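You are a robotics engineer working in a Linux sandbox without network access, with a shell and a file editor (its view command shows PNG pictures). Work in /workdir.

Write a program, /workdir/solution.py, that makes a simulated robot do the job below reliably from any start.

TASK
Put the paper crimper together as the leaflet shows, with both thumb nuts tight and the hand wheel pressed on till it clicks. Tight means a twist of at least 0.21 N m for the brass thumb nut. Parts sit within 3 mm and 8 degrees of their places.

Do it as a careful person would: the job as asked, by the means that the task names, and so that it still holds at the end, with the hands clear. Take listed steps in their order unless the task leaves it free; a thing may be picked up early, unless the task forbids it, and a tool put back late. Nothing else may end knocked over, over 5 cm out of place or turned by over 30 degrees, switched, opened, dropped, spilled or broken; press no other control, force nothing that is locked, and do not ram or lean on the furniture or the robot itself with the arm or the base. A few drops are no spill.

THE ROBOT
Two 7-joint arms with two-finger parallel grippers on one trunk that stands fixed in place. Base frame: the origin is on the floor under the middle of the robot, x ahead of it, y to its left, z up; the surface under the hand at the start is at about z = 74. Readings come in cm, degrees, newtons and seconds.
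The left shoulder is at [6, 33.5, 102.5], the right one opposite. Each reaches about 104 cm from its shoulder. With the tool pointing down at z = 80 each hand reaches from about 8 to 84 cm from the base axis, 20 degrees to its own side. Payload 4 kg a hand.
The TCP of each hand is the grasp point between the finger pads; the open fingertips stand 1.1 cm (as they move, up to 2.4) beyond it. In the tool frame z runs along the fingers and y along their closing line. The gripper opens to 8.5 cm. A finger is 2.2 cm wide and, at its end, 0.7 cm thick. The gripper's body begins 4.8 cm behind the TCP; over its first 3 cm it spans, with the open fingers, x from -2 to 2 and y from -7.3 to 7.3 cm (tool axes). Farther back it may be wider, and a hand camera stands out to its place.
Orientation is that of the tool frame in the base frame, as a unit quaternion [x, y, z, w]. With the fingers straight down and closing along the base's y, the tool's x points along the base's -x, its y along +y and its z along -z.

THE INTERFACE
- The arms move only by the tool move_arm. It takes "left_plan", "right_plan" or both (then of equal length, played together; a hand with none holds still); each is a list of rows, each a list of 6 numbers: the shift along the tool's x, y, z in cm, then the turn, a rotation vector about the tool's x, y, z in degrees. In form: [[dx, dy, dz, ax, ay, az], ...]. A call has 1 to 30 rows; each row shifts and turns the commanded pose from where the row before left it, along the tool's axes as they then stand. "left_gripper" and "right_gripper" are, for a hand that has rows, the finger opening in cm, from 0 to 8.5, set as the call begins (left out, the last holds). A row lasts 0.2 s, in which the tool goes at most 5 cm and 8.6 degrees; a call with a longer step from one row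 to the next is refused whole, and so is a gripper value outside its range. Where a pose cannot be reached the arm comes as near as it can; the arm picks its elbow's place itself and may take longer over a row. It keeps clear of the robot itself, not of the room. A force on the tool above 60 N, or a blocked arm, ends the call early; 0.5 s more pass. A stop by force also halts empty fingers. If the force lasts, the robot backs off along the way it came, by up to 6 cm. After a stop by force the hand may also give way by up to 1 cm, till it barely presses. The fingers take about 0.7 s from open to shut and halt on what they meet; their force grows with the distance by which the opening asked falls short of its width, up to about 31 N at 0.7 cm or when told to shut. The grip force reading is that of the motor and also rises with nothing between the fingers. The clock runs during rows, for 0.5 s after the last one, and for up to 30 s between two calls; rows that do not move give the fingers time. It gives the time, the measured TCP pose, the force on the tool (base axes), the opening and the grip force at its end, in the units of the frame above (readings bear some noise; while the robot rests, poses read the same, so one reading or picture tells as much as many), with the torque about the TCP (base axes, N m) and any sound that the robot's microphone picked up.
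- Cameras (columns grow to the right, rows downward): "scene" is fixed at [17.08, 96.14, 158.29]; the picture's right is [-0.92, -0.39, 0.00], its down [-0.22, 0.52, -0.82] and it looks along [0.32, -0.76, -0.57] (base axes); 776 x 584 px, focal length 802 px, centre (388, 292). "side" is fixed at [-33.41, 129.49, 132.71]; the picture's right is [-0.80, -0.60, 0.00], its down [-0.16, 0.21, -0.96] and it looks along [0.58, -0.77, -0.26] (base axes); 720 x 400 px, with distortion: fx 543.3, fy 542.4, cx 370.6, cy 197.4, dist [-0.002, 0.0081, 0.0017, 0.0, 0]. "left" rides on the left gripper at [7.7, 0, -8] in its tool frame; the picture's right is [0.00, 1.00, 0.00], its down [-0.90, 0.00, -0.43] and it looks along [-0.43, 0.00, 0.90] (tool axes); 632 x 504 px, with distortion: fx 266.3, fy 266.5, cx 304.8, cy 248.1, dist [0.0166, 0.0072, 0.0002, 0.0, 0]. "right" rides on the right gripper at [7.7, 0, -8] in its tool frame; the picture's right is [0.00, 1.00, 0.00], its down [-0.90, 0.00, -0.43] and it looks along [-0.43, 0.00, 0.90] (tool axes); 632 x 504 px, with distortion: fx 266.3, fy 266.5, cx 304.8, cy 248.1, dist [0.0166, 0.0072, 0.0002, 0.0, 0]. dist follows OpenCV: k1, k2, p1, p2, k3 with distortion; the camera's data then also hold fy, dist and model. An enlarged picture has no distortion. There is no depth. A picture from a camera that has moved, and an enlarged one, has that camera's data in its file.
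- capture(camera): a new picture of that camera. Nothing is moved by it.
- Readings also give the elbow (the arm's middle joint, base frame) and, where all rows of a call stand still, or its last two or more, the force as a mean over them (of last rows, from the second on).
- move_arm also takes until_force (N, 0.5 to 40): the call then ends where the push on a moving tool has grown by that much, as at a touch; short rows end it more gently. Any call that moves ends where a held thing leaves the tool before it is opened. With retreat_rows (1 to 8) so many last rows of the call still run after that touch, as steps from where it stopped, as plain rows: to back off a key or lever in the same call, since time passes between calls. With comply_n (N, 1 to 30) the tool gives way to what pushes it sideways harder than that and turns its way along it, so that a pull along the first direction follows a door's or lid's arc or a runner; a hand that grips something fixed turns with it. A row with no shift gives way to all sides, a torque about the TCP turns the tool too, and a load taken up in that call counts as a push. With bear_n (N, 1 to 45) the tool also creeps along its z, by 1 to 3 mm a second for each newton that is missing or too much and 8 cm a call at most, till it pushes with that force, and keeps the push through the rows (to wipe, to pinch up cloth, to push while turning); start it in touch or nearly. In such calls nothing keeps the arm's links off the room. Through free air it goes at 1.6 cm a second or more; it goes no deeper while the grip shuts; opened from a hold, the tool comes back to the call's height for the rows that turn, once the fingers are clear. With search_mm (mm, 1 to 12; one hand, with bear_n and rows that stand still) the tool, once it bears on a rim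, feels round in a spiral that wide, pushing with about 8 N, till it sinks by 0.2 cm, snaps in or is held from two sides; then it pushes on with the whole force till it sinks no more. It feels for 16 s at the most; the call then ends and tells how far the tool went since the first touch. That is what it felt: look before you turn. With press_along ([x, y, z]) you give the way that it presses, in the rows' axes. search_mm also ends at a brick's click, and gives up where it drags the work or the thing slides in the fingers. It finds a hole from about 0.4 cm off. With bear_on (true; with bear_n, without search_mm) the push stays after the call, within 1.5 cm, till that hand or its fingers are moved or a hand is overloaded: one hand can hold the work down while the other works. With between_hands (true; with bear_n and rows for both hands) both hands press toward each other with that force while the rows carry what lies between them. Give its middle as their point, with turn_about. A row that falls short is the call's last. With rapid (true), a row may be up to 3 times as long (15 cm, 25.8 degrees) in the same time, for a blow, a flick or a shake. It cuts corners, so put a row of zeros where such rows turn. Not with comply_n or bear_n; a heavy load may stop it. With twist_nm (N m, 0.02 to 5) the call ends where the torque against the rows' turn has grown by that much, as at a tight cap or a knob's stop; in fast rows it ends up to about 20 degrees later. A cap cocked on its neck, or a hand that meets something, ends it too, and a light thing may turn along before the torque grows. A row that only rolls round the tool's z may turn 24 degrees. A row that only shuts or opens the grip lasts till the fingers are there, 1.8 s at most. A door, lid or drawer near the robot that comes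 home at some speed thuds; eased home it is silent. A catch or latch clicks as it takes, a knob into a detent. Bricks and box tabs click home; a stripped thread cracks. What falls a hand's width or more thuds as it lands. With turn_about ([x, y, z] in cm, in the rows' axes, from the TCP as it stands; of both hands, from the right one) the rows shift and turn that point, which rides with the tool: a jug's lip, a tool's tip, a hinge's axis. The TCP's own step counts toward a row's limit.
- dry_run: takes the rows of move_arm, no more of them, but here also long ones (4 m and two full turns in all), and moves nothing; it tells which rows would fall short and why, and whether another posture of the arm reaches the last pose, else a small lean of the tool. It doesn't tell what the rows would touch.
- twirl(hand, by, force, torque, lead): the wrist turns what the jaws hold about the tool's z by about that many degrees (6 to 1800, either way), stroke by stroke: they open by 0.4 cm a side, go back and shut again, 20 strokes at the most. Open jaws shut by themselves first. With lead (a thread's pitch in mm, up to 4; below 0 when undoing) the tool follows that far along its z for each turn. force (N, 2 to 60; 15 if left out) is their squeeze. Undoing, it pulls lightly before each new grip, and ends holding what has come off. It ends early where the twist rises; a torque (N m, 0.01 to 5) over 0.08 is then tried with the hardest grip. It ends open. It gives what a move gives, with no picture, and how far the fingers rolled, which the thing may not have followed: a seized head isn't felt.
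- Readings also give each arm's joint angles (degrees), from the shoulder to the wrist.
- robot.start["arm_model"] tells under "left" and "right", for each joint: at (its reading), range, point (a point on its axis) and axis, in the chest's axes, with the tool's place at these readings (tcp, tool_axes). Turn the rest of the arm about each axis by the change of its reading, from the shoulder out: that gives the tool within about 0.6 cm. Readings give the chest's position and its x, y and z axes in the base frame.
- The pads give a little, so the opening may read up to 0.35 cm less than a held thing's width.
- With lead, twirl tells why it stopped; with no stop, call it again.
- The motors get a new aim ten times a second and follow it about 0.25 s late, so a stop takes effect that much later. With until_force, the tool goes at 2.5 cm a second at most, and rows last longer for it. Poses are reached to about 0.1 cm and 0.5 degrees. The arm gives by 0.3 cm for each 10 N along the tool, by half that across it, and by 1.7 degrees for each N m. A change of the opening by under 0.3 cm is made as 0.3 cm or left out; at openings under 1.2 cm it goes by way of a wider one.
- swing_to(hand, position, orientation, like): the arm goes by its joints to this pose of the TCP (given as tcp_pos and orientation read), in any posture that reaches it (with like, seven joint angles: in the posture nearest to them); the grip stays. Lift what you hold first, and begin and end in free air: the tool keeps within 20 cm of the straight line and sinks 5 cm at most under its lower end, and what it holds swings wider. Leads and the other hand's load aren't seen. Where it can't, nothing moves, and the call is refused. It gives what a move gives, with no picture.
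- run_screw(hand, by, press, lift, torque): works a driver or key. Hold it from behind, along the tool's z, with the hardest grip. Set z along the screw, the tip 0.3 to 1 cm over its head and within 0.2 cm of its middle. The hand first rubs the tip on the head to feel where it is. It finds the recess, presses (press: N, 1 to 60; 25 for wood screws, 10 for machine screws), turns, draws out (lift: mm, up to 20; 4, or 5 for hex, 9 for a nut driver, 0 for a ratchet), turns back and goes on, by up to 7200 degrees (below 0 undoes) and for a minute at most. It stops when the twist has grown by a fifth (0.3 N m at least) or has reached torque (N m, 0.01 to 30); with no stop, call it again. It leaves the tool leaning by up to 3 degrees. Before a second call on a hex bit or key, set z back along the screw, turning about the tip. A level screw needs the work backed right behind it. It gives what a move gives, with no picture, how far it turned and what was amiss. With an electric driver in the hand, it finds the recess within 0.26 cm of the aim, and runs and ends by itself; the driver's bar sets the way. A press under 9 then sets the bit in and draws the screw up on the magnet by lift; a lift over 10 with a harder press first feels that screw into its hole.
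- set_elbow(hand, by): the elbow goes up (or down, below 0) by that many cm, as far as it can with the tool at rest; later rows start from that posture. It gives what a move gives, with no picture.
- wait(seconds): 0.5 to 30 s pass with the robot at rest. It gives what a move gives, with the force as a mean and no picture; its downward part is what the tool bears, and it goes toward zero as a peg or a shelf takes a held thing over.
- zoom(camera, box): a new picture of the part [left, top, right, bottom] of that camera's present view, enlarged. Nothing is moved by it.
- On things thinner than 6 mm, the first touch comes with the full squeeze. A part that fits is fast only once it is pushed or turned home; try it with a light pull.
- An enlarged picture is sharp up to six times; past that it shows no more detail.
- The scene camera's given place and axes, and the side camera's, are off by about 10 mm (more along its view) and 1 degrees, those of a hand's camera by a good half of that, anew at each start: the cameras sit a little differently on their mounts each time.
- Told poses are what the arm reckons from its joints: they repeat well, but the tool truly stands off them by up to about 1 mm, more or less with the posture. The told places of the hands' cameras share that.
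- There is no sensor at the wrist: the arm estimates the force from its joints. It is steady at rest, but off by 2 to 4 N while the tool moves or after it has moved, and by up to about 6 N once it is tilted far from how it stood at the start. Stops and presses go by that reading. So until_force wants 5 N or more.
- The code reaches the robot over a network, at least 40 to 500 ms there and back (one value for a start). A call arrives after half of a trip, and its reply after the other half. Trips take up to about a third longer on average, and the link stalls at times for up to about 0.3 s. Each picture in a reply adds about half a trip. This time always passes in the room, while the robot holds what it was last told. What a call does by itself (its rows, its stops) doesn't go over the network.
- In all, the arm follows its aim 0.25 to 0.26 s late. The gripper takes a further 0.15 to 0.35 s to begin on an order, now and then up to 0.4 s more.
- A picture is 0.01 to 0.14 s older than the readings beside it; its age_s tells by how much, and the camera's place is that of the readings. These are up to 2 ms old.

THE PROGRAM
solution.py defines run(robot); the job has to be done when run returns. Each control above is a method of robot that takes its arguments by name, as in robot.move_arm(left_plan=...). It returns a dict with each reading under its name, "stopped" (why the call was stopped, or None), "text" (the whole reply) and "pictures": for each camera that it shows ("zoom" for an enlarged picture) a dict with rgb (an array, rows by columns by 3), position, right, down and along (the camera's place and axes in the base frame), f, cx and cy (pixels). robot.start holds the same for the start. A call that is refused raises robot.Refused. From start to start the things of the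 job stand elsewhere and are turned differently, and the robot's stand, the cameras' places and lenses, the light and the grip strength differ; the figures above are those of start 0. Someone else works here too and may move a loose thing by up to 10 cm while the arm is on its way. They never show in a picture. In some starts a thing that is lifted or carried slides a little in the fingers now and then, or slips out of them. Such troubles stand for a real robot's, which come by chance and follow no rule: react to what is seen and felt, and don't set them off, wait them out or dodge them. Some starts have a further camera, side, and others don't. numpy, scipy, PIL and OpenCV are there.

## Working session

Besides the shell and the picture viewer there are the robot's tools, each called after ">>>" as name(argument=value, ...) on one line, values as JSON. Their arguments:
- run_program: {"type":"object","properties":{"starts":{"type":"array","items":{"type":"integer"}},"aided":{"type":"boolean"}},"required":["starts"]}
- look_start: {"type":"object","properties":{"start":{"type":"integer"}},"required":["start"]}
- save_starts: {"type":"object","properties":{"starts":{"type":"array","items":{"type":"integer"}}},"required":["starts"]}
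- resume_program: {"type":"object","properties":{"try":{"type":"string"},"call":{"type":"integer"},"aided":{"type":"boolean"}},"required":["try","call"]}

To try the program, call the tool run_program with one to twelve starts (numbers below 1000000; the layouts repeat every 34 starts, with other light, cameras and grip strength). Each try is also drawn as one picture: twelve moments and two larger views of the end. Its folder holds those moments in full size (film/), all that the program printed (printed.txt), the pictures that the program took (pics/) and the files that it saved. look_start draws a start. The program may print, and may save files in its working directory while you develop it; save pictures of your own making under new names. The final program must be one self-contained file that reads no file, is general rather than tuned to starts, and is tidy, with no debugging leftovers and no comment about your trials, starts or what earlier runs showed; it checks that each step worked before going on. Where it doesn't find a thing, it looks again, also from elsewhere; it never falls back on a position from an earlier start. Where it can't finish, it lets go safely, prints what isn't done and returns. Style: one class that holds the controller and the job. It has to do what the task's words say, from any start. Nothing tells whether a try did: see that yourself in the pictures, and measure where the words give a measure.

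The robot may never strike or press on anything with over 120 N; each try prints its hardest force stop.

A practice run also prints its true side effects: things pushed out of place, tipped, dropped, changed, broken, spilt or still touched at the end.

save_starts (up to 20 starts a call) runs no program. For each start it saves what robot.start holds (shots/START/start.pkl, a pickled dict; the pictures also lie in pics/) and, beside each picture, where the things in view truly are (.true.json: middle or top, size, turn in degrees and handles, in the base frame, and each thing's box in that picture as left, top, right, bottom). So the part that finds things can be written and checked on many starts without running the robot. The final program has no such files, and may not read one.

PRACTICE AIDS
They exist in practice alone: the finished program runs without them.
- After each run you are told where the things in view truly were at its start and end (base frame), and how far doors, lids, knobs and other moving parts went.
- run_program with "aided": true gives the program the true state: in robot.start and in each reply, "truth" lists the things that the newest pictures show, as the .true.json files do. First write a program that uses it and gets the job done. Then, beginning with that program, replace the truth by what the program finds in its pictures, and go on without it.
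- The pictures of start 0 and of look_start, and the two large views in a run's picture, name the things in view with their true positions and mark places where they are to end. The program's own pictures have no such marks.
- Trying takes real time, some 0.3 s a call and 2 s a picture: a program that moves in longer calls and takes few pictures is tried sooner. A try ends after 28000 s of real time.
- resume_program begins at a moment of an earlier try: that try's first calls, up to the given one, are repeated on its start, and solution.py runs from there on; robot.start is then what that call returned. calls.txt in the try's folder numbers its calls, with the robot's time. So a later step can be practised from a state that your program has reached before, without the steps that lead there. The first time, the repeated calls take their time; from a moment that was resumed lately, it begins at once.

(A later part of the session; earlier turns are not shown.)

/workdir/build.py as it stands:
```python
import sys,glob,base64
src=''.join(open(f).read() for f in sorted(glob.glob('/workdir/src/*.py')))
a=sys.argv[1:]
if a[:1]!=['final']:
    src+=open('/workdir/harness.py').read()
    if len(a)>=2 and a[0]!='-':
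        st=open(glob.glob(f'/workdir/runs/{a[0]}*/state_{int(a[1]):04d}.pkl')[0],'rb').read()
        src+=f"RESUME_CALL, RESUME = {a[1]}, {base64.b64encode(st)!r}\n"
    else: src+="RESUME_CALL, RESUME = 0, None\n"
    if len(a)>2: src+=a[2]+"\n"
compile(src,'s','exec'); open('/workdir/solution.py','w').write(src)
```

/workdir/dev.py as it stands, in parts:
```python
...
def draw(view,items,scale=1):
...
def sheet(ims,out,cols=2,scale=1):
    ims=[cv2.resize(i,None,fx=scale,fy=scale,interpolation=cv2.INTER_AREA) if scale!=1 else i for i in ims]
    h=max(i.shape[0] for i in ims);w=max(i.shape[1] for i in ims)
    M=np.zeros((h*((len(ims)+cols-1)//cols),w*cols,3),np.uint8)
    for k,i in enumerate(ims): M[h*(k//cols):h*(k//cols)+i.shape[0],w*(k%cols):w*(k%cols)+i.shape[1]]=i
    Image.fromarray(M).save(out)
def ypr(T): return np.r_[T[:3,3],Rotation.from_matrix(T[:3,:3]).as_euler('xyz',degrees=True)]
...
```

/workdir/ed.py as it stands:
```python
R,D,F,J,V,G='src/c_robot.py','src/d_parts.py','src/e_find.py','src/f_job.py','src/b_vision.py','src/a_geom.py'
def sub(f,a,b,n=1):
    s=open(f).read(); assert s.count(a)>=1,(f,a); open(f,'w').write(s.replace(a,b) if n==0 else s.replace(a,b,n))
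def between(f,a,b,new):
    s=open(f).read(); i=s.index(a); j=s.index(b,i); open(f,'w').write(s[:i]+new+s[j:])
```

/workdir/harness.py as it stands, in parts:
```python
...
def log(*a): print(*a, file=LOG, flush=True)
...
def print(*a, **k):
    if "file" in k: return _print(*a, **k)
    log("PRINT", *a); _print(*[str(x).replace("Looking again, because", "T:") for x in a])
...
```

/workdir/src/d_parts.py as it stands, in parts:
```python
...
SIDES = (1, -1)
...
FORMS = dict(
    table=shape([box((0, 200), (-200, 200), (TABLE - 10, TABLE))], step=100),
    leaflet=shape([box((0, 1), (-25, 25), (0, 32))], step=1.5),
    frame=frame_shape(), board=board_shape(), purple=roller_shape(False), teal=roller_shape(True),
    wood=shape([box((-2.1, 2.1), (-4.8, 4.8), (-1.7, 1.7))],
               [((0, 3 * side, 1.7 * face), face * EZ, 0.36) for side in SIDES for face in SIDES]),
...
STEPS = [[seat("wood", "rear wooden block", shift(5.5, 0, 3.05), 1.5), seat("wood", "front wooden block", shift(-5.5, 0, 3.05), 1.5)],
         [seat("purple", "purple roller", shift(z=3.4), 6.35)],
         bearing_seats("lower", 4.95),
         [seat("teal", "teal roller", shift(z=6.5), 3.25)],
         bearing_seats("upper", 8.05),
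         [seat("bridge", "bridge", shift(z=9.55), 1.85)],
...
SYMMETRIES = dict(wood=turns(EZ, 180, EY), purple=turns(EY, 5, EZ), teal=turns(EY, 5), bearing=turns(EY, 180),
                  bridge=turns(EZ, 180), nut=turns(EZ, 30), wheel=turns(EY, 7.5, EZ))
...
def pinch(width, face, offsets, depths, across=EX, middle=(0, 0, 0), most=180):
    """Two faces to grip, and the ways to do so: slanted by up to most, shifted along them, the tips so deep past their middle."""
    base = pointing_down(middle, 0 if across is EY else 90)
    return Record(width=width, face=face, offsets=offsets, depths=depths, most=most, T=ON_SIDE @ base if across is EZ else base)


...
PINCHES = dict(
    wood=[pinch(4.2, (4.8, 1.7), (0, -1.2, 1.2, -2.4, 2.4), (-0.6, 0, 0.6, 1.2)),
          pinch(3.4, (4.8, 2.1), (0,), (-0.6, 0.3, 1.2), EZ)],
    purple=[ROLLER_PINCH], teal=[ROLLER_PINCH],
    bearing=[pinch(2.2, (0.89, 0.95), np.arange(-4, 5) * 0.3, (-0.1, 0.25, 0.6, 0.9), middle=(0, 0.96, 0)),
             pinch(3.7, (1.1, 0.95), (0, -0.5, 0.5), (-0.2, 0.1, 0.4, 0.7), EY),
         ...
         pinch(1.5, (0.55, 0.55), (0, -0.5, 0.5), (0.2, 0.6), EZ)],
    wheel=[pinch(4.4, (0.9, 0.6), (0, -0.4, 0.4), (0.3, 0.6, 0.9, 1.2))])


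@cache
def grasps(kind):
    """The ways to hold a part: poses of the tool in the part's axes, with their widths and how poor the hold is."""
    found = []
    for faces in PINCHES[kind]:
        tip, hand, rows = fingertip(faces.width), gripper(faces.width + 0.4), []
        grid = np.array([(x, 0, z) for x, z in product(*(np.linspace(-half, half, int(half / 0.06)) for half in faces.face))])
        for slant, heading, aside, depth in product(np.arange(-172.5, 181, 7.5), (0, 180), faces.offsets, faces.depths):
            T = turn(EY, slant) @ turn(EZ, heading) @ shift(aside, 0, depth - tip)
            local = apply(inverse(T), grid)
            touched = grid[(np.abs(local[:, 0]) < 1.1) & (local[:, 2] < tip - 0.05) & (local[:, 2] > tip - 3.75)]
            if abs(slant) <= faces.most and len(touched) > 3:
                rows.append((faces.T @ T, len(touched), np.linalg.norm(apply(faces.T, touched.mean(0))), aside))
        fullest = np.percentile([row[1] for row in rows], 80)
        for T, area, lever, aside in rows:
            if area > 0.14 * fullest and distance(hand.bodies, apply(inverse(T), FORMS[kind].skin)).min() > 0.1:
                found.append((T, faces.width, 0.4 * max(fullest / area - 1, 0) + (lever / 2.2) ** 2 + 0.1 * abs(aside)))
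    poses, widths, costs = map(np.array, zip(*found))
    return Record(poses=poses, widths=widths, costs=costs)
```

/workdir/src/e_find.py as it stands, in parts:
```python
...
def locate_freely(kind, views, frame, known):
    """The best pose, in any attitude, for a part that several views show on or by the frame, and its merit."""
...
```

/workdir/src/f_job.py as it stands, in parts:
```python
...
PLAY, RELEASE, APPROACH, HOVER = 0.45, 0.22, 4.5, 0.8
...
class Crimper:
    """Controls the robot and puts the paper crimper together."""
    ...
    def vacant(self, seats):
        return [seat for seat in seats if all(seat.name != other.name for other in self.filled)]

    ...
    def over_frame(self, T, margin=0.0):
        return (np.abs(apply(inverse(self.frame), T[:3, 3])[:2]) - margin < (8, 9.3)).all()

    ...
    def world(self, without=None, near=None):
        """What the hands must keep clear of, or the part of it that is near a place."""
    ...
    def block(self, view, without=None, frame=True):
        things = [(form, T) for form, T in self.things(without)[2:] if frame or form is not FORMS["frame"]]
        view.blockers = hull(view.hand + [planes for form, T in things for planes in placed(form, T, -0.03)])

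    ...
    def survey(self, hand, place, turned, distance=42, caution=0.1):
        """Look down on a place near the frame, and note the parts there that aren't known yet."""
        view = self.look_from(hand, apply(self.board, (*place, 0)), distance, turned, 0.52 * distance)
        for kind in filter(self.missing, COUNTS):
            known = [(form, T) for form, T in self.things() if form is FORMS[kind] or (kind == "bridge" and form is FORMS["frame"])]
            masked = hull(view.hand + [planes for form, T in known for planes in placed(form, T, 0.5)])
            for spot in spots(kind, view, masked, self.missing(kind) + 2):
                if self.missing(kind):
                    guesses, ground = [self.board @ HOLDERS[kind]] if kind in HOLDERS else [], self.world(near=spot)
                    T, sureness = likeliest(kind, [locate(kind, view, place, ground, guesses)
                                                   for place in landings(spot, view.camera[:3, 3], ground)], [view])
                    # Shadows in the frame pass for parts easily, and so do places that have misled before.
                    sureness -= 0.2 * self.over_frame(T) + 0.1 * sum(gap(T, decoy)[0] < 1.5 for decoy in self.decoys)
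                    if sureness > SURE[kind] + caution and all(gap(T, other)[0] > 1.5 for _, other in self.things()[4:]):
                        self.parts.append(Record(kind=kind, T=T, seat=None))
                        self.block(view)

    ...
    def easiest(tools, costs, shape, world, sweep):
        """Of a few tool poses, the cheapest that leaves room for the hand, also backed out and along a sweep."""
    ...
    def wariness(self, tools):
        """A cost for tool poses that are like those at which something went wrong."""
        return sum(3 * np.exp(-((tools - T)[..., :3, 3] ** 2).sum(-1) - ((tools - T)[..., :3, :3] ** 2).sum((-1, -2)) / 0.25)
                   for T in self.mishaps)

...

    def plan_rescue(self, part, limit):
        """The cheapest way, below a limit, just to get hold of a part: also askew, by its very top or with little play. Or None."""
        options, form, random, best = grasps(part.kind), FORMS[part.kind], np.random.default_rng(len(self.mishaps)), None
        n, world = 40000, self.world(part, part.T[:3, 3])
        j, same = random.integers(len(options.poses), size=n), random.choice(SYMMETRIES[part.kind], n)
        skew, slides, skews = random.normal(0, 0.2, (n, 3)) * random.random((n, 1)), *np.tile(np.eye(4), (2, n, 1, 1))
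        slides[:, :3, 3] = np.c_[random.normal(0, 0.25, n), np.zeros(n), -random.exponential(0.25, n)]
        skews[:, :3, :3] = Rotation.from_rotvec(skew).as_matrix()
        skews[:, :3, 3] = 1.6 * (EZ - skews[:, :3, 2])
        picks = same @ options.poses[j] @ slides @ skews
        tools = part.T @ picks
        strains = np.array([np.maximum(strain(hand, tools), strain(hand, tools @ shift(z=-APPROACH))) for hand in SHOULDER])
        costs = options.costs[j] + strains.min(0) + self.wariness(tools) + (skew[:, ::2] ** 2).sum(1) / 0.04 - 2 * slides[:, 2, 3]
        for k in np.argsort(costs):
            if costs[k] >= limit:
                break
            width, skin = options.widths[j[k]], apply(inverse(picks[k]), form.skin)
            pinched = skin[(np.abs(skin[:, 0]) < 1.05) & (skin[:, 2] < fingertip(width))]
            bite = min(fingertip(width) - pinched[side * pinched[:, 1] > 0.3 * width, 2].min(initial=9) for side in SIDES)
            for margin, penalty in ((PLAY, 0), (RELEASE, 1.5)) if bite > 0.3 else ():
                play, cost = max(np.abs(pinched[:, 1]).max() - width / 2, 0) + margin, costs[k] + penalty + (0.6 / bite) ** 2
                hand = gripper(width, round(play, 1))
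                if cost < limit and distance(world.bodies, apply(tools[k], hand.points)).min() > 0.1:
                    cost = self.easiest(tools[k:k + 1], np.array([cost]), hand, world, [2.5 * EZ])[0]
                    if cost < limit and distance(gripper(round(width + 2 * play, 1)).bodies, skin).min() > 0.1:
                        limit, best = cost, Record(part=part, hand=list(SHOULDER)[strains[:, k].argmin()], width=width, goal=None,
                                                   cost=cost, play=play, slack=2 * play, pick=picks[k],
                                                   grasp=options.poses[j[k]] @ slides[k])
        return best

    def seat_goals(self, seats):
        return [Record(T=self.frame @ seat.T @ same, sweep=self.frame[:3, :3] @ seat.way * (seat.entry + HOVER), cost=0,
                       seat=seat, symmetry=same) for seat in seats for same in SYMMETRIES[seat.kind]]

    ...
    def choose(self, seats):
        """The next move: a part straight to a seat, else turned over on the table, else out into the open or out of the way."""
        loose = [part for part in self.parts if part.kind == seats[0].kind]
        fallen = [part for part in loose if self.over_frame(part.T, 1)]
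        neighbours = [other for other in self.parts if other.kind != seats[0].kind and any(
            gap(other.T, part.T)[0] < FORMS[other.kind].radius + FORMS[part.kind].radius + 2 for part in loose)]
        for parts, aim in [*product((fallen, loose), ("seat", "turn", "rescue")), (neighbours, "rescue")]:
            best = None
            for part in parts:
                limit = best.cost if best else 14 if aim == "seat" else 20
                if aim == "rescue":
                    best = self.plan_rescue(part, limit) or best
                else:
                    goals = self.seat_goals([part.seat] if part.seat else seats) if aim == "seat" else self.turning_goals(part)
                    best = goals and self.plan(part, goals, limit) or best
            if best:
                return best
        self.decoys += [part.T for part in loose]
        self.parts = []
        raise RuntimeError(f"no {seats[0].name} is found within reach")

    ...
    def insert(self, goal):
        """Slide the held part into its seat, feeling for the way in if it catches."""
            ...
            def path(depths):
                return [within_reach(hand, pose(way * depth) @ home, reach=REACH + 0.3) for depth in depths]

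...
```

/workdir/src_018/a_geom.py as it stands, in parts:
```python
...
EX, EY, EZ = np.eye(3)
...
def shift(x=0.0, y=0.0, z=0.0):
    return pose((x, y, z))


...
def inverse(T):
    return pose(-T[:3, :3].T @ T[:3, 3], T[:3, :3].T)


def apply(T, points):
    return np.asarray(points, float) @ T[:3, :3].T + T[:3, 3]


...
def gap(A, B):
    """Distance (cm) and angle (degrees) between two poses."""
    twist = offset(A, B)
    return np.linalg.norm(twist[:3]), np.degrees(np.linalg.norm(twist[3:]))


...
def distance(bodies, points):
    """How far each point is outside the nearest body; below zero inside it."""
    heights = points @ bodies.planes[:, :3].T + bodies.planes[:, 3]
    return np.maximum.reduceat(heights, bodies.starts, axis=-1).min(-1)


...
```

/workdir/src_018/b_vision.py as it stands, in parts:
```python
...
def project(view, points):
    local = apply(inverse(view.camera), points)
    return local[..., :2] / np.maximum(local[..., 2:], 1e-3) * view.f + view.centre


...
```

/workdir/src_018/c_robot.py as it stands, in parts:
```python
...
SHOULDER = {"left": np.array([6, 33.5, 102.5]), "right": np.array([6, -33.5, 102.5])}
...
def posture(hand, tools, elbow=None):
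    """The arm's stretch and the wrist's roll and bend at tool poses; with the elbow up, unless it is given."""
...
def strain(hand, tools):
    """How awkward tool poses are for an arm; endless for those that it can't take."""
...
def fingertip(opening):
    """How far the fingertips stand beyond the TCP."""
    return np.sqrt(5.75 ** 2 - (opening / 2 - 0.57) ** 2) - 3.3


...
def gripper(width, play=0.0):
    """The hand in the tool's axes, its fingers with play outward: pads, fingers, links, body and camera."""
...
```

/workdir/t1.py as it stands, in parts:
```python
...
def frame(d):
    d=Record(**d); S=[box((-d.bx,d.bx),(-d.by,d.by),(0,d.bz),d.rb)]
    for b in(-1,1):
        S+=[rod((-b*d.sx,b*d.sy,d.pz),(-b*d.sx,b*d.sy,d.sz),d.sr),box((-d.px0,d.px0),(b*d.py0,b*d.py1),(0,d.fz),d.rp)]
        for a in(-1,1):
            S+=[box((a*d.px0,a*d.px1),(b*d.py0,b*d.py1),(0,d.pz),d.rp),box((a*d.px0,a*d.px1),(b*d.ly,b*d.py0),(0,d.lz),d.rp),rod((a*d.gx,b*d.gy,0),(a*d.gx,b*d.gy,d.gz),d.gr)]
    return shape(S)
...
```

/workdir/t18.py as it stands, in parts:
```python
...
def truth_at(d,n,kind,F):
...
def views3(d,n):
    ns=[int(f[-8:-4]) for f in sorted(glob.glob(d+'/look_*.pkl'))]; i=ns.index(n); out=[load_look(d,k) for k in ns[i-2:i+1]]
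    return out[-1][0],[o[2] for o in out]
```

```bash
cd /workdir && export OMP_NUM_THREADS=1 OPENBLAS_NUM_THREADS=1 && cat > t24.py <<'E'
from dev import *
import re,time
from multiprocessing import Pool
def mk(f):
    c=Crimper(Record(Refused=KeyError,start={h+k:v for h in SHOULDER for k,v in (('_tcp_pos',[0,0,0]),('_orientation',[0,1,0,0]))})); c.__dict__.update({k:v for k,v in pickle.load(open(f,'rb')).items() if k[0]!='_'}); return c
def desc(c,m):
    G=m.part.T@m.pick; f=lambda T:'%.0f/%.0f/%.0f l%.0f'%(*posture(m.hand,T),np.degrees(np.arccos(min(1,-T[2,2]))))
    sk=min(gap(m.pick,s@m.grasp)[1] for s in SYMMETRIES[m.part.kind])
    return f"{'RESCUE' if not m.goal else 'SEAT' if m.goal.seat else 'TURN'} {m.part.kind} {m.hand[0]} c{m.cost:.1f} w{m.width} play {m.play:.2f} skew {sk:.0f} pick {f(G)} tcp {np.round(apply(inverse(c.frame),G[:3,3]),1)}"
def one(a):
    d,n=a; c=mk(f'{d}/state_{n:04d}.pkl'); seats=next(c.vacant(s) for s in STEPS if c.vacant(s)); t=time.time()
    parts=[np.round(ypr(inverse(c.frame)@p.T),1).tolist() for p in c.parts if p.kind==seats[0].kind]
    try: r=desc(c,c.choose(seats))
    except RuntimeError as e: r='NONE'
    return f'{d[5:]} {n} {parts} {r} {time.time()-t:.0f}s'
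if __name__=='__main__':
    J=[]
    for d in sorted(sum([glob.glob(f'runs/{r}*') for r in sys.argv[1:]],[])):
        n=0;k=0
        for l in open(d+'/log.txt'):
            m=re.match(r'\s*#(\d+)',l)
            if m: n=int(m[1])
            if l.startswith('survey'): n+=1
            if 'within reach' in l and l.startswith('PRINT') and k<2:
                st=[int(f[-8:-4]) for f in glob.glob(d+'/state_*.pkl')]; J.append((d,min(st,key=lambda s:abs(s-n)))); k+=1
    with Pool(2) as p:
        for r in p.imap(one,J): print(r)
E
time python3 t24.py 017 018
```

```text
017_start8 97 [[9.5, -2.0, 2.5, -0.3, 28.1, 0.1]] RESCUE wood r c4.5 w4.2 play 1.06 skew 14 pick 70/74/80 l35 tcp [ 9.8 -2.9  3.9] 0s
017_start8 112 [[9.5, -2.0, 2.5, -0.2, 28.1, 0.1]] RESCUE wood r c4.6 w4.2 play 0.99 skew 14 pick 72/-111/86 l33 tcp [10.  -2.7  4.1] 0s
018_start35 264 [[2.7, 4.4, 5.3, -42.4, 0.7, 89.2]] NONE 4s
018_start35 286 [[2.6, 4.4, 5.3, -138.6, -0.6, -91.2]] NONE 4s
018_start36 409 [] NONE 0s
018_start36 487 [] NONE 0s
018_start38 234 [[2.4, 0.2, 2.5, 25.7, 90.0, 25.4]] NONE 3s
018_start38 258 [[2.5, 0.3, 2.5, -26.7, 90.0, -26.2]] NONE 3s
018_start39 143 [[20.6, 3.8, 0.6, 0.0, 0.0, -4.0]] RESCUE purple r c5.8 w3.0 play 0.45 skew 1 pick 69/70/51 l21 tcp [19.9  5.4  3.5] 1s
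018_start39 177 [[20.7, 3.8, 0.6, -0.0, 0.0, -3.5]] RESCUE purple r c5.8 w3.0 play 0.45 skew 1 pick 70/70/52 l21 tcp [19.9  5.5  3.5] 1s
018_start41 122 [[11.9, -0.3, 2.0, 144.1, 89.6, -35.4]] RESCUE wood r c3.3 w3.4 play 0.61 skew 8 pick 71/-106/71 l18 tcp [11.7 -0.8  5.2] 0s
018_start41 146 [[11.8, -0.3, 2.1, 127.3, 89.6, -52.3]] NONE 2s
018_start42 332 [[2.4, 3.0, 4.4, 91.9, -33.5, 89.1]] NONE 5s
018_start42 356 [[2.4, 3.7, 3.2, -89.9, -0.0, 95.0]] NONE 5s
018_start43 282 [[-2.5, 2.5, 3.5, -84.5, 61.4, 94.7]] NONE 4s
018_start43 302 [[-2.5, 2.5, 3.3, 96.3, 72.6, 95.8]] NONE 3s
018_start44 71 [[3.8, -2.2, 4.1, -179.8, 40.5, -157.2]] RESCUE wood r c4.2 w4.2 play 0.84 skew 16 pick 58/74/27 l25 tcp [ 2.6 -1.4  5.7] 0s
018_start44 95 [[3.8, -2.2, 4.1, -180.0, -40.4, 22.6]] RESCUE wood l c4.3 w4.2 play 0.94 skew 16 pick 59/-20/36 l26 tcp [ 3.  -2.5  5.7] 1s
real	0m18.822s
user	0m35.791s
sys	0m0.998s
```

```bash
cd /workdir && grep -n "search_frame" runs/018_start35/log.txt runs/018_start42/log.txt runs/018_start44/log.txt| cut -c1-170 | tail -22; ls runs/018_start35/ov_*frame* runs/018_start42/ov_*frame* | tr '\n' ' '
```

```text
runs/018_start35/log.txt:132:#129 search_frame bearing [[2.7, 4.5, 5.3, -136.4, -0.3, -90.3]] 9s
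runs/018_start35/log.txt:197:#188 search_frame bearing [[2.7, 4.4, 5.3, -42.4, 0.7, 89.2]] 7s
runs/018_start35/log.txt:293:#275 search_frame bearing [[2.6, 4.4, 5.3, -138.6, -0.6, -91.2]] 8s
runs/018_start35/log.txt:313:#296 search_frame bearing [[2.6, 4.4, 5.3, -138.7, -0.9, -91.1]] 7s
runs/018_start35/log.txt:333:#317 search_frame bearing [[2.6, 4.4, 5.3, -138.6, -0.8, -91.2]] 7s
runs/018_start35/log.txt:353:#338 search_frame bearing [[2.6, 4.5, 5.3, -41.2, 0.5, 88.8]] 8s
runs/018_start42/log.txt:58:#67 search_frame wood [] 6s
runs/018_start42/log.txt:115:#121 search_frame wood [] 6s
runs/018_start42/log.txt:215:#213 search_frame bearing [[1.5, 2.9, 5.3, 161.0, -22.1, -139.3]] 9s
runs/018_start42/log.txt:314:#305 search_frame bearing [[2.4, 3.0, 4.4, 91.9, -33.5, 89.1]] 7s
runs/018_start42/log.txt:355:#344 search_frame bearing [] 8s
runs/018_start42/log.txt:378:#368 search_frame bearing [[2.5, 3.0, 4.2, 90.0, -33.4, 90.2]] 6s
runs/018_start42/log.txt:400:#391 search_frame bearing [[2.4, 3.0, 4.2, 92.7, -33.6, 89.3]] 7s
runs/018_start42/log.txt:423:#415 search_frame bearing [] 7s
runs/018_start44/log.txt:55:#60 search_frame wood [[3.8, -2.2, 4.1, -179.8, 40.5, -157.2]] 6s
runs/018_start44/log.txt:77:#83 search_frame wood [[3.8, -2.2, 4.1, -180.0, -40.4, 22.6]] 6s
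runs/018_start44/log.txt:100:#107 search_frame wood [[3.8, -2.2, 4.1, 180.0, -41.0, 22.7]] 6s
runs/018_start44/log.txt:122:#130 search_frame wood [[3.8, -2.2, 4.1, 179.8, -41.0, 22.8]] 7s
runs/018_start35/ov_0129_frame.jpg runs/018_start35/ov_0188_frame.jpg runs/018_start35/ov_0275_frame.jpg runs/018_start35/ov_0296_frame.jpg runs/018_start35/ov_0317_frame.jpg runs/018_start35/ov_0338_frame.jpg runs/018_start42/ov_0067_frame.jpg runs/018_start42/ov_0121_frame.jpg runs/018_start42/ov_0213_frame.jpg runs/018_start42/ov_0305_frame.jpg runs/018_start42/ov_0344_frame.jpg runs/018_start42/ov_0368_frame.jpg runs/018_start42/ov_0391_frame.jpg runs/018_start42/ov_0415_frame.jpg 
```

```bash
cd /workdir && export OMP_NUM_THREADS=1 OPENBLAS_NUM_THREADS=1 && cat > t25.py <<'E'
from t18 import *
ims=[]
for a in sys.argv[1:]:
    d,n,kind=a.split(':'); d='runs/'+d; job,views=views3(d,int(n)); job.parts=[p for p in job.parts if p.kind!=kind]; known=job.world(near=job.frame[:3,3]).bodies
    for v in views: job.block(v)
    import time; t=time.time(); T,s=locate_freely(kind,views,job.frame,known); print(a,ypr(inverse(job.frame)@T),round(s,2),round(time.time()-t),'s',truth_at(d,int(n),kind,job.frame))
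    for v in views:
        im=draw(v,[(FORMS[kind],T,v.blockers)]); c=project(v,T[:3,3]); r=int(min(FORMS[kind].radius*2.3*v.f/np.linalg.norm(T[:3,3]-v.camera[:3,3]),250))
        ims.append(cv2.resize(cv2.getRectSubPix(im,(2*r,2*r),(float(c[0]),float(c[1]))),(330,330),interpolation=cv2.INTER_CUBIC))
sheet(ims,'v/a.png',3 if len(ims)<7 else 6,1 if len(ims)<7 else 0.8)
E
python3 t25.py 018_start35:129:bearing 018_start42:305:bearing 018_start42:344:bearing 018_start42:213:bearing 018_start36:343:bridge 018_start44:60:wood
```

```text
018_start35:129:bearing [   2.692    4.477    5.331 -136.443   -0.305  -90.335] 1.06 9 s {(2.9, 4.3, 5.4): (-180, 136), (0.2, 7.3, 4.9): (90, 2)}
018_start42:305:bearing [  2.428   3.05    4.41   91.882 -33.531  89.056] 0.86 8 s {(2.2, 2.9, 4.9): (90, 141), (0.0, -7.4, 4.9): (-90, 0), (0.1, 7.5, 4.9): (90, 0)}
018_start42:344:bearing [  2.428   3.056   4.54  115.969  77.045 115.705] 0.79 8 s {(2.2, 2.9, 4.9): (90, 141), (0.1, 7.4, 8.0): (90, 180), (0.0, -7.4, 4.9): (-90, 0), (0.1, 7.5, 4.9): (90, 0)}
018_start42:213:bearing [   1.518    2.881    5.263  160.989  -22.124 -139.252] 1.01 9 s {(1.6, 2.9, 5.3): (123, 150), (-10.7, 12.9, 0.5): (-110, 16), (0.1, 7.5, 5.0): (90, 1)}
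018_start36:343:bridge [   2.438    1.653    8.277  -20.241   -8.368 -152.873] 0.93 9 s {(2.6, 1.8, 8.3): (114, 22)}
018_start44:60:wood [  3.793  -2.204   4.135  -0.161 -40.489  22.808] 1.09 8 s {(3.9, -2.2, 4.1): (113, 41), (-5.4, -0.1, 3.1): (90, 0)}
```

View /workdir/v/a.png

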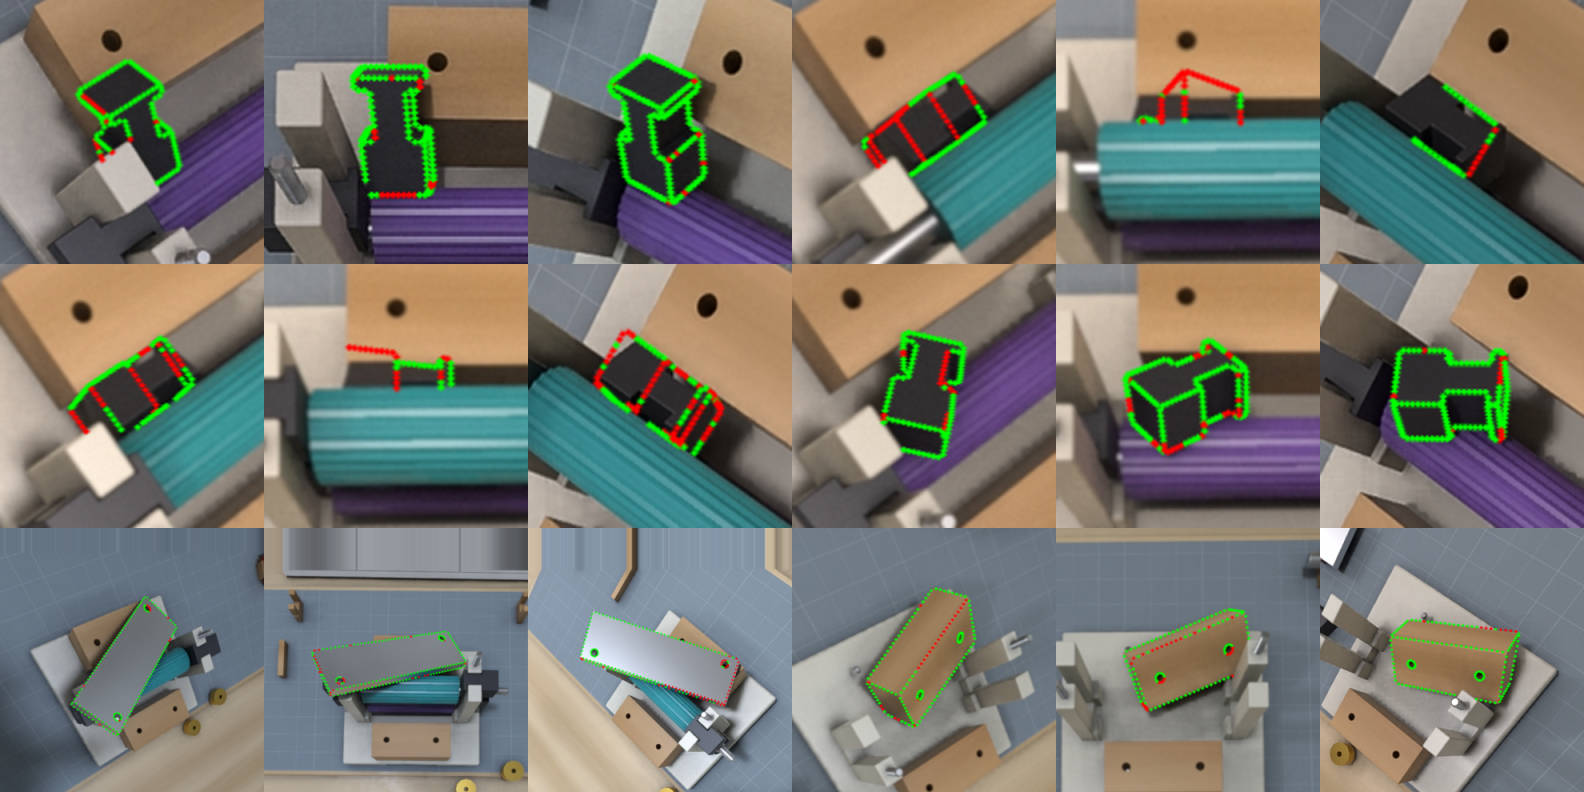

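```bash
cd /workdir && export OMP_NUM_THREADS=1 OPENBLAS_NUM_THREADS=1 && cat > /tmp/e2.py <<'E'
import sys; sys.path.insert(0,'/workdir')
from ed import *
sub(D,'''(0.3, 0.6, 0.9, 1.2))])
''','''(0.3, 0.6, 0.9, 1.2))])
MAKESHIFT_PINCHES = dict(
    bearing=[pinch(2.2, (0.19, 0.95), (0, -0.5, 0.5), (0, 0.4, 0.8), middle=(0, -1.66, 0)),
             pinch(1.9, (0.89, 0.59), (0, -0.5, 0.5), (-0.3, 0.1, 0.5), EZ, (0, -0.96, 0))],
    bridge=[pinch(4.8, (8, 0.4), (-5, -3, 3, 5), (0.15, 0.5, 0.9), most=60), pinch(0.8, (8, 2.4), (0, -3, 3), (-1, 0), EZ)],
    wheel=[pinch(1.8, (1.5, 1.5), (0, -0.7, 0.7), (-0.7, 0, 0.7), EY)])
''')
sub(D,'def grasps(kind):','def grasps(kind, makeshift=False):')
sub(D,'for faces in PINCHES[kind]:','for faces in PINCHES[kind] + MAKESHIFT_PINCHES.get(kind, []) * makeshift:')
between(J,'''    def plan_rescue(''','''    def seat_goals(''','''    def plan_rescue(self, part, limit):
        """The cheapest way, below a limit, just to get hold of a part: also askew, by its very top or with little play. Or None."""
        options, skin, world, best = grasps(part.kind, True), FORMS[part.kind].skin, self.world(part, part.T[:3, 3]), None
        random, n = np.random.default_rng(len(self.decoys)), 100000
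        j, skew = random.integers(len(options.poses), size=n), random.normal(0, 0.25, (n, 3)) * random.random((n, 1))
        slides, skews = np.tile(np.eye(4), (2, n, 1, 1))
        slides[:, 0, 3], slides[:, 2, 3] = random.normal(0, 0.25, n), -random.exponential(0.25, n)
        skews[:, :3, :3] = Rotation.from_rotvec(skew).as_matrix()
        skews[:, :3, 3] = 1.6 * (EZ - skews[:, :3, 2])
        holds = options.poses[j] @ slides
        picks = random.choice(SYMMETRIES[part.kind], n) @ holds @ skews
        tools = part.T @ picks
        strains = np.array([np.maximum(strain(hand, tools), strain(hand, tools @ shift(z=-APPROACH))) for hand in SHOULDER])
        costs = options.costs[j] + strains.min(0) + self.wariness(tools) + (skew[:, ::2] ** 2).sum(1) / 0.04 - 2 * slides[:, 2, 3]
        for k in np.argsort(costs):
            if costs[k] >= limit:
                break
            width, (x, y, z) = options.widths[j[k]], apply(inverse(holds[k]), skin).T
            bite = fingertip(width) - z[(np.abs(x) < 1.05) & (np.abs(y) > width / 2 - 0.1)].min(initial=9) - abs(skew[k, 0]) * width / 2
            local = apply(inverse(picks[k]), skin)
            stray = np.abs(local[(np.abs(local[:, 0]) < 1.2) & (local[:, 2] < fingertip(width)), 1]).max(initial=width / 2) - width / 2
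            for margin, penalty in ((PLAY, 0), (RELEASE, 1.5)) if bite > 0.25 else ():
                play, cost = round(stray + margin, 1), costs[k] + penalty + (0.5 / bite) ** 2
                if cost < limit and distance(world.bodies, apply(tools[k], gripper(width, play).points)).min() > 0.1:
                    cost = self.easiest(tools[k:k + 1], np.array([cost]), gripper(width, play), world, [2.5 * EZ])[0]
                    if cost < limit and distance(gripper(min(width + 2 * play, 8.5)).bodies, local).min() > 0.1:
                        limit, best = cost, Record(part=part, hand=list(SHOULDER)[strains[:, k].argmin()], width=width, goal=None,
                                                   cost=cost, play=play, slack=2 * play, grasp=holds[k], pick=picks[k])
        return best

''')
between(J,'''        fallen = [part for part in loose''','''            best = None
            for part in parts:''','''        strays = [part for part in self.parts if part.kind != seats[0].kind and self.over_frame(part.T)]
        fallen = [part for part in loose if self.over_frame(part.T, 1)]
        neighbours = [other for other in self.parts if other.kind != seats[0].kind and any(
            gap(other.T, part.T)[0] < FORMS[other.kind].radius + FORMS[part.kind].radius + 2 for part in loose)]
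        for parts, aim in [(strays, "rescue"), *product((fallen, loose), ("seat", "turn", "rescue")), (neighbours, "rescue")]:
''')
E
python3 /tmp/e2.py && cat >> t24.py <<'E'
    for a in [('runs/018_start42',n) for n in sorted(int(f[-8:-4]) for f in glob.glob('runs/018_start42/state_*.pkl')) if 213<n<235][:1]+[('runs/018_start35',n) for n in sorted(int(f[-8:-4]) for f in glob.glob('runs/018_start35/state_*.pkl')) if 129<n<160][:1]: print(one(a))
E
time python3 t24.py 017 018 | grep -v "start38\|start43\|start36"
```

```text
017_start8 97 [[9.5, -2.0, 2.5, -0.3, 28.1, 0.1]] RESCUE wood r c4.5 w4.2 play 1.00 skew 21 pick 70/-105/78 l29 tcp [ 9.9 -2.8  4. ] 1s
017_start8 112 [[9.5, -2.0, 2.5, -0.2, 28.1, 0.1]] RESCUE wood r c4.5 w4.2 play 1.10 skew 14 pick 70/-107/78 l35 tcp [ 9.9 -1.7  4. ] 1s
018_start35 264 [[2.7, 4.4, 5.3, -42.4, 0.7, 89.2]] RESCUE bearing r c1.9 w2.2 play 0.50 skew 3 pick 70/-27/70 l10 tcp [4.3 4.4 8.7] 2s
018_start35 286 [[2.6, 4.4, 5.3, -138.6, -0.6, -91.2]] RESCUE bearing r c1.7 w2.2 play 0.50 skew 2 pick 70/-28/71 l10 tcp [4.1 4.4 8.6] 2s
018_start39 143 [[20.6, 3.8, 0.6, 0.0, 0.0, -4.0]] NONE 2s
018_start39 177 [[20.7, 3.8, 0.6, -0.0, 0.0, -3.5]] NONE 2s
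018_start41 122 [[11.9, -0.3, 2.0, 144.1, 89.6, -35.4]] RESCUE wood r c3.2 w3.4 play 0.60 skew 9 pick 70/-109/66 l15 tcp [11.7 -0.4  5.3] 1s
018_start41 146 [[11.8, -0.3, 2.1, 127.3, 89.6, -52.3]] NONE 7s
018_start42 332 [[2.4, 3.0, 4.4, 91.9, -33.5, 89.1]] RESCUE bearing l c11.1 w2.2 play 0.90 skew 33 pick 66/-130/68 l8 tcp [3.2 1.8 7.6] 7s
018_start42 356 [[2.4, 3.7, 3.2, -89.9, -0.0, 95.0]] NONE 12s
018_start44 71 [[3.8, -2.2, 4.1, -179.8, 40.5, -157.2]] RESCUE wood r c3.7 w4.2 play 0.70 skew 15 pick 58/46/29 l28 tcp [ 2.6 -2.2  6. ] 1s
018_start44 95 [[3.8, -2.2, 4.1, -180.0, -40.4, 22.6]] RESCUE wood r c3.5 w4.2 play 0.70 skew 13 pick 56/49/23 l29 tcp [ 2.5 -2.2  6. ] 1s
018_start42 224 [[1.5, 2.9, 5.3, 161.0, -22.1, -139.3], [-10.8, 12.9, 0.5, -17.1, 7.6, 154.1], [-0.0, 23.7, 1.0, -0.1, 0.0, 129.6]] RESCUE bearing r c2.6 w3.7 play 0.60 skew 7 pick 67/8/74 l16 tcp [1.3 1.8 7.8] 2s
018_start35 140 [[2.7, 4.5, 5.3, -136.4, -0.3, -90.3], [-7.3, 31.6, 1.0, -0.1, -0.1, 74.4], [3.9, 38.0, 0.2, -154.5, 90.0, -73.5]] RESCUE bearing r c1.6 w2.2 play 0.50 skew 2 pick 69/-28/65 l12 tcp [4.  4.4 8.7] 0s
real	0m41.825s
user	1m11.361s
sys	0m1.406s
```

```bash
cd /workdir && export OMP_NUM_THREADS=1 OPENBLAS_NUM_THREADS=1 && python3 - <<'E'
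from ed import *
sub(D,'''MAKESHIFT_PINCHES = dict(
''','''SHAFT_PINCHES = [pinch(1.2, (1.6, 0.25), (0,), (0.5, 0.8), middle=(0, 7 * side, 0), most=45) for side in SIDES]
MAKESHIFT_PINCHES = dict(
    purple=SHAFT_PINCHES, teal=SHAFT_PINCHES,
''')
E
python3 - <<'E'
from t24 import *
print(one(('runs/018_start39',143)))
for n in (122,146):
    c=mk(f'runs/018_start41/state_{n:04d}.pkl'); print(c.frame[:3,3],[(p.kind,np.round(ypr(inverse(c.frame)@p.T),1).tolist()) for p in c.parts])
E
```

```text
018_start39 143 [[20.6, 3.8, 0.6, 0.0, 0.0, -4.0]] RESCUE purple l c11.8 w1.2 play 0.40 skew 2 pick 69/115/51 l21 tcp [20.4 11.3  2.4] 2s
[64.564 -6.581 74.905] [('wood', [11.9, -0.3, 2.0, 144.1, 89.6, -35.4]), ('bearing', [9.0, -0.7, 1.1, -0.0, 89.7, -179.4]), ('nut', [2.4, -13.7, 0.8, -0.1, -0.1, -65.4]), ('bridge', [7.0, 23.4, 1.5, -1.0, -0.5, -0.0]), ('teal', [14.4, -22.4, 1.8, 0.5, 0.0, 0.3]), ('wheel', [5.6, -30.9, 2.1, 0.0, 0.0, 0.3]), ('nut', [9.4, -24.0, 0.8, -0.0, 0.1, -77.7]), ('purple', [14.3, 23.4, 1.8, 0.1, -0.0, -0.1]), ('bearing', [-1.3, 26.4, 0.9, 0.0, 0.1, 165.0]), ('bearing', [-8.5, 33.7, 0.9, 0.0, 0.1, -115.1]), ('bearing', [-1.5, 35.3, 0.9, 0.0, 0.0, -118.8])]
[64.564 -6.581 74.905] [('wood', [11.8, -0.3, 2.1, 127.3, 89.6, -52.3]), ('nut', [2.4, -13.8, 0.8, -0.0, -0.1, -95.6]), ('bridge', [7.0, 23.4, 1.5, -1.0, -0.5, -0.0]), ('bearing', [8.8, -1.0, 2.7, -178.6, 78.9, 1.8]), ('bearing', [-1.2, 26.6, 0.9, 0.1, 0.0, 165.9]), ('bearing', [8.8, 2.1, 1.9, 100.7, 58.5, -80.3]), ('teal', [14.4, -22.4, 1.8, 0.6, 0.0, 0.3]), ('wheel', [5.6, -30.9, 2.2, -0.0, -0.0, 0.4]), ('nut', [9.4, -24.1, 0.8, -0.0, 0.1, -77.7]), ('purple', [14.3, 23.5, 1.8, 0.5, 0.0, 0.1]), ('bearing', [-1.5, 35.3, 0.9, 0.0, -0.0, -118.7])]
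```

```bash
cd /workdir && python3 - <<'E'
from ed import *
sub(J,'0.2 * self.over_frame(T) +','0.2 * self.over_frame(T, 1.5) +')
E
python3 build.py - - "DROP, FAST, LAST = 0.45, True, 5"
```

```text
(no output)
```

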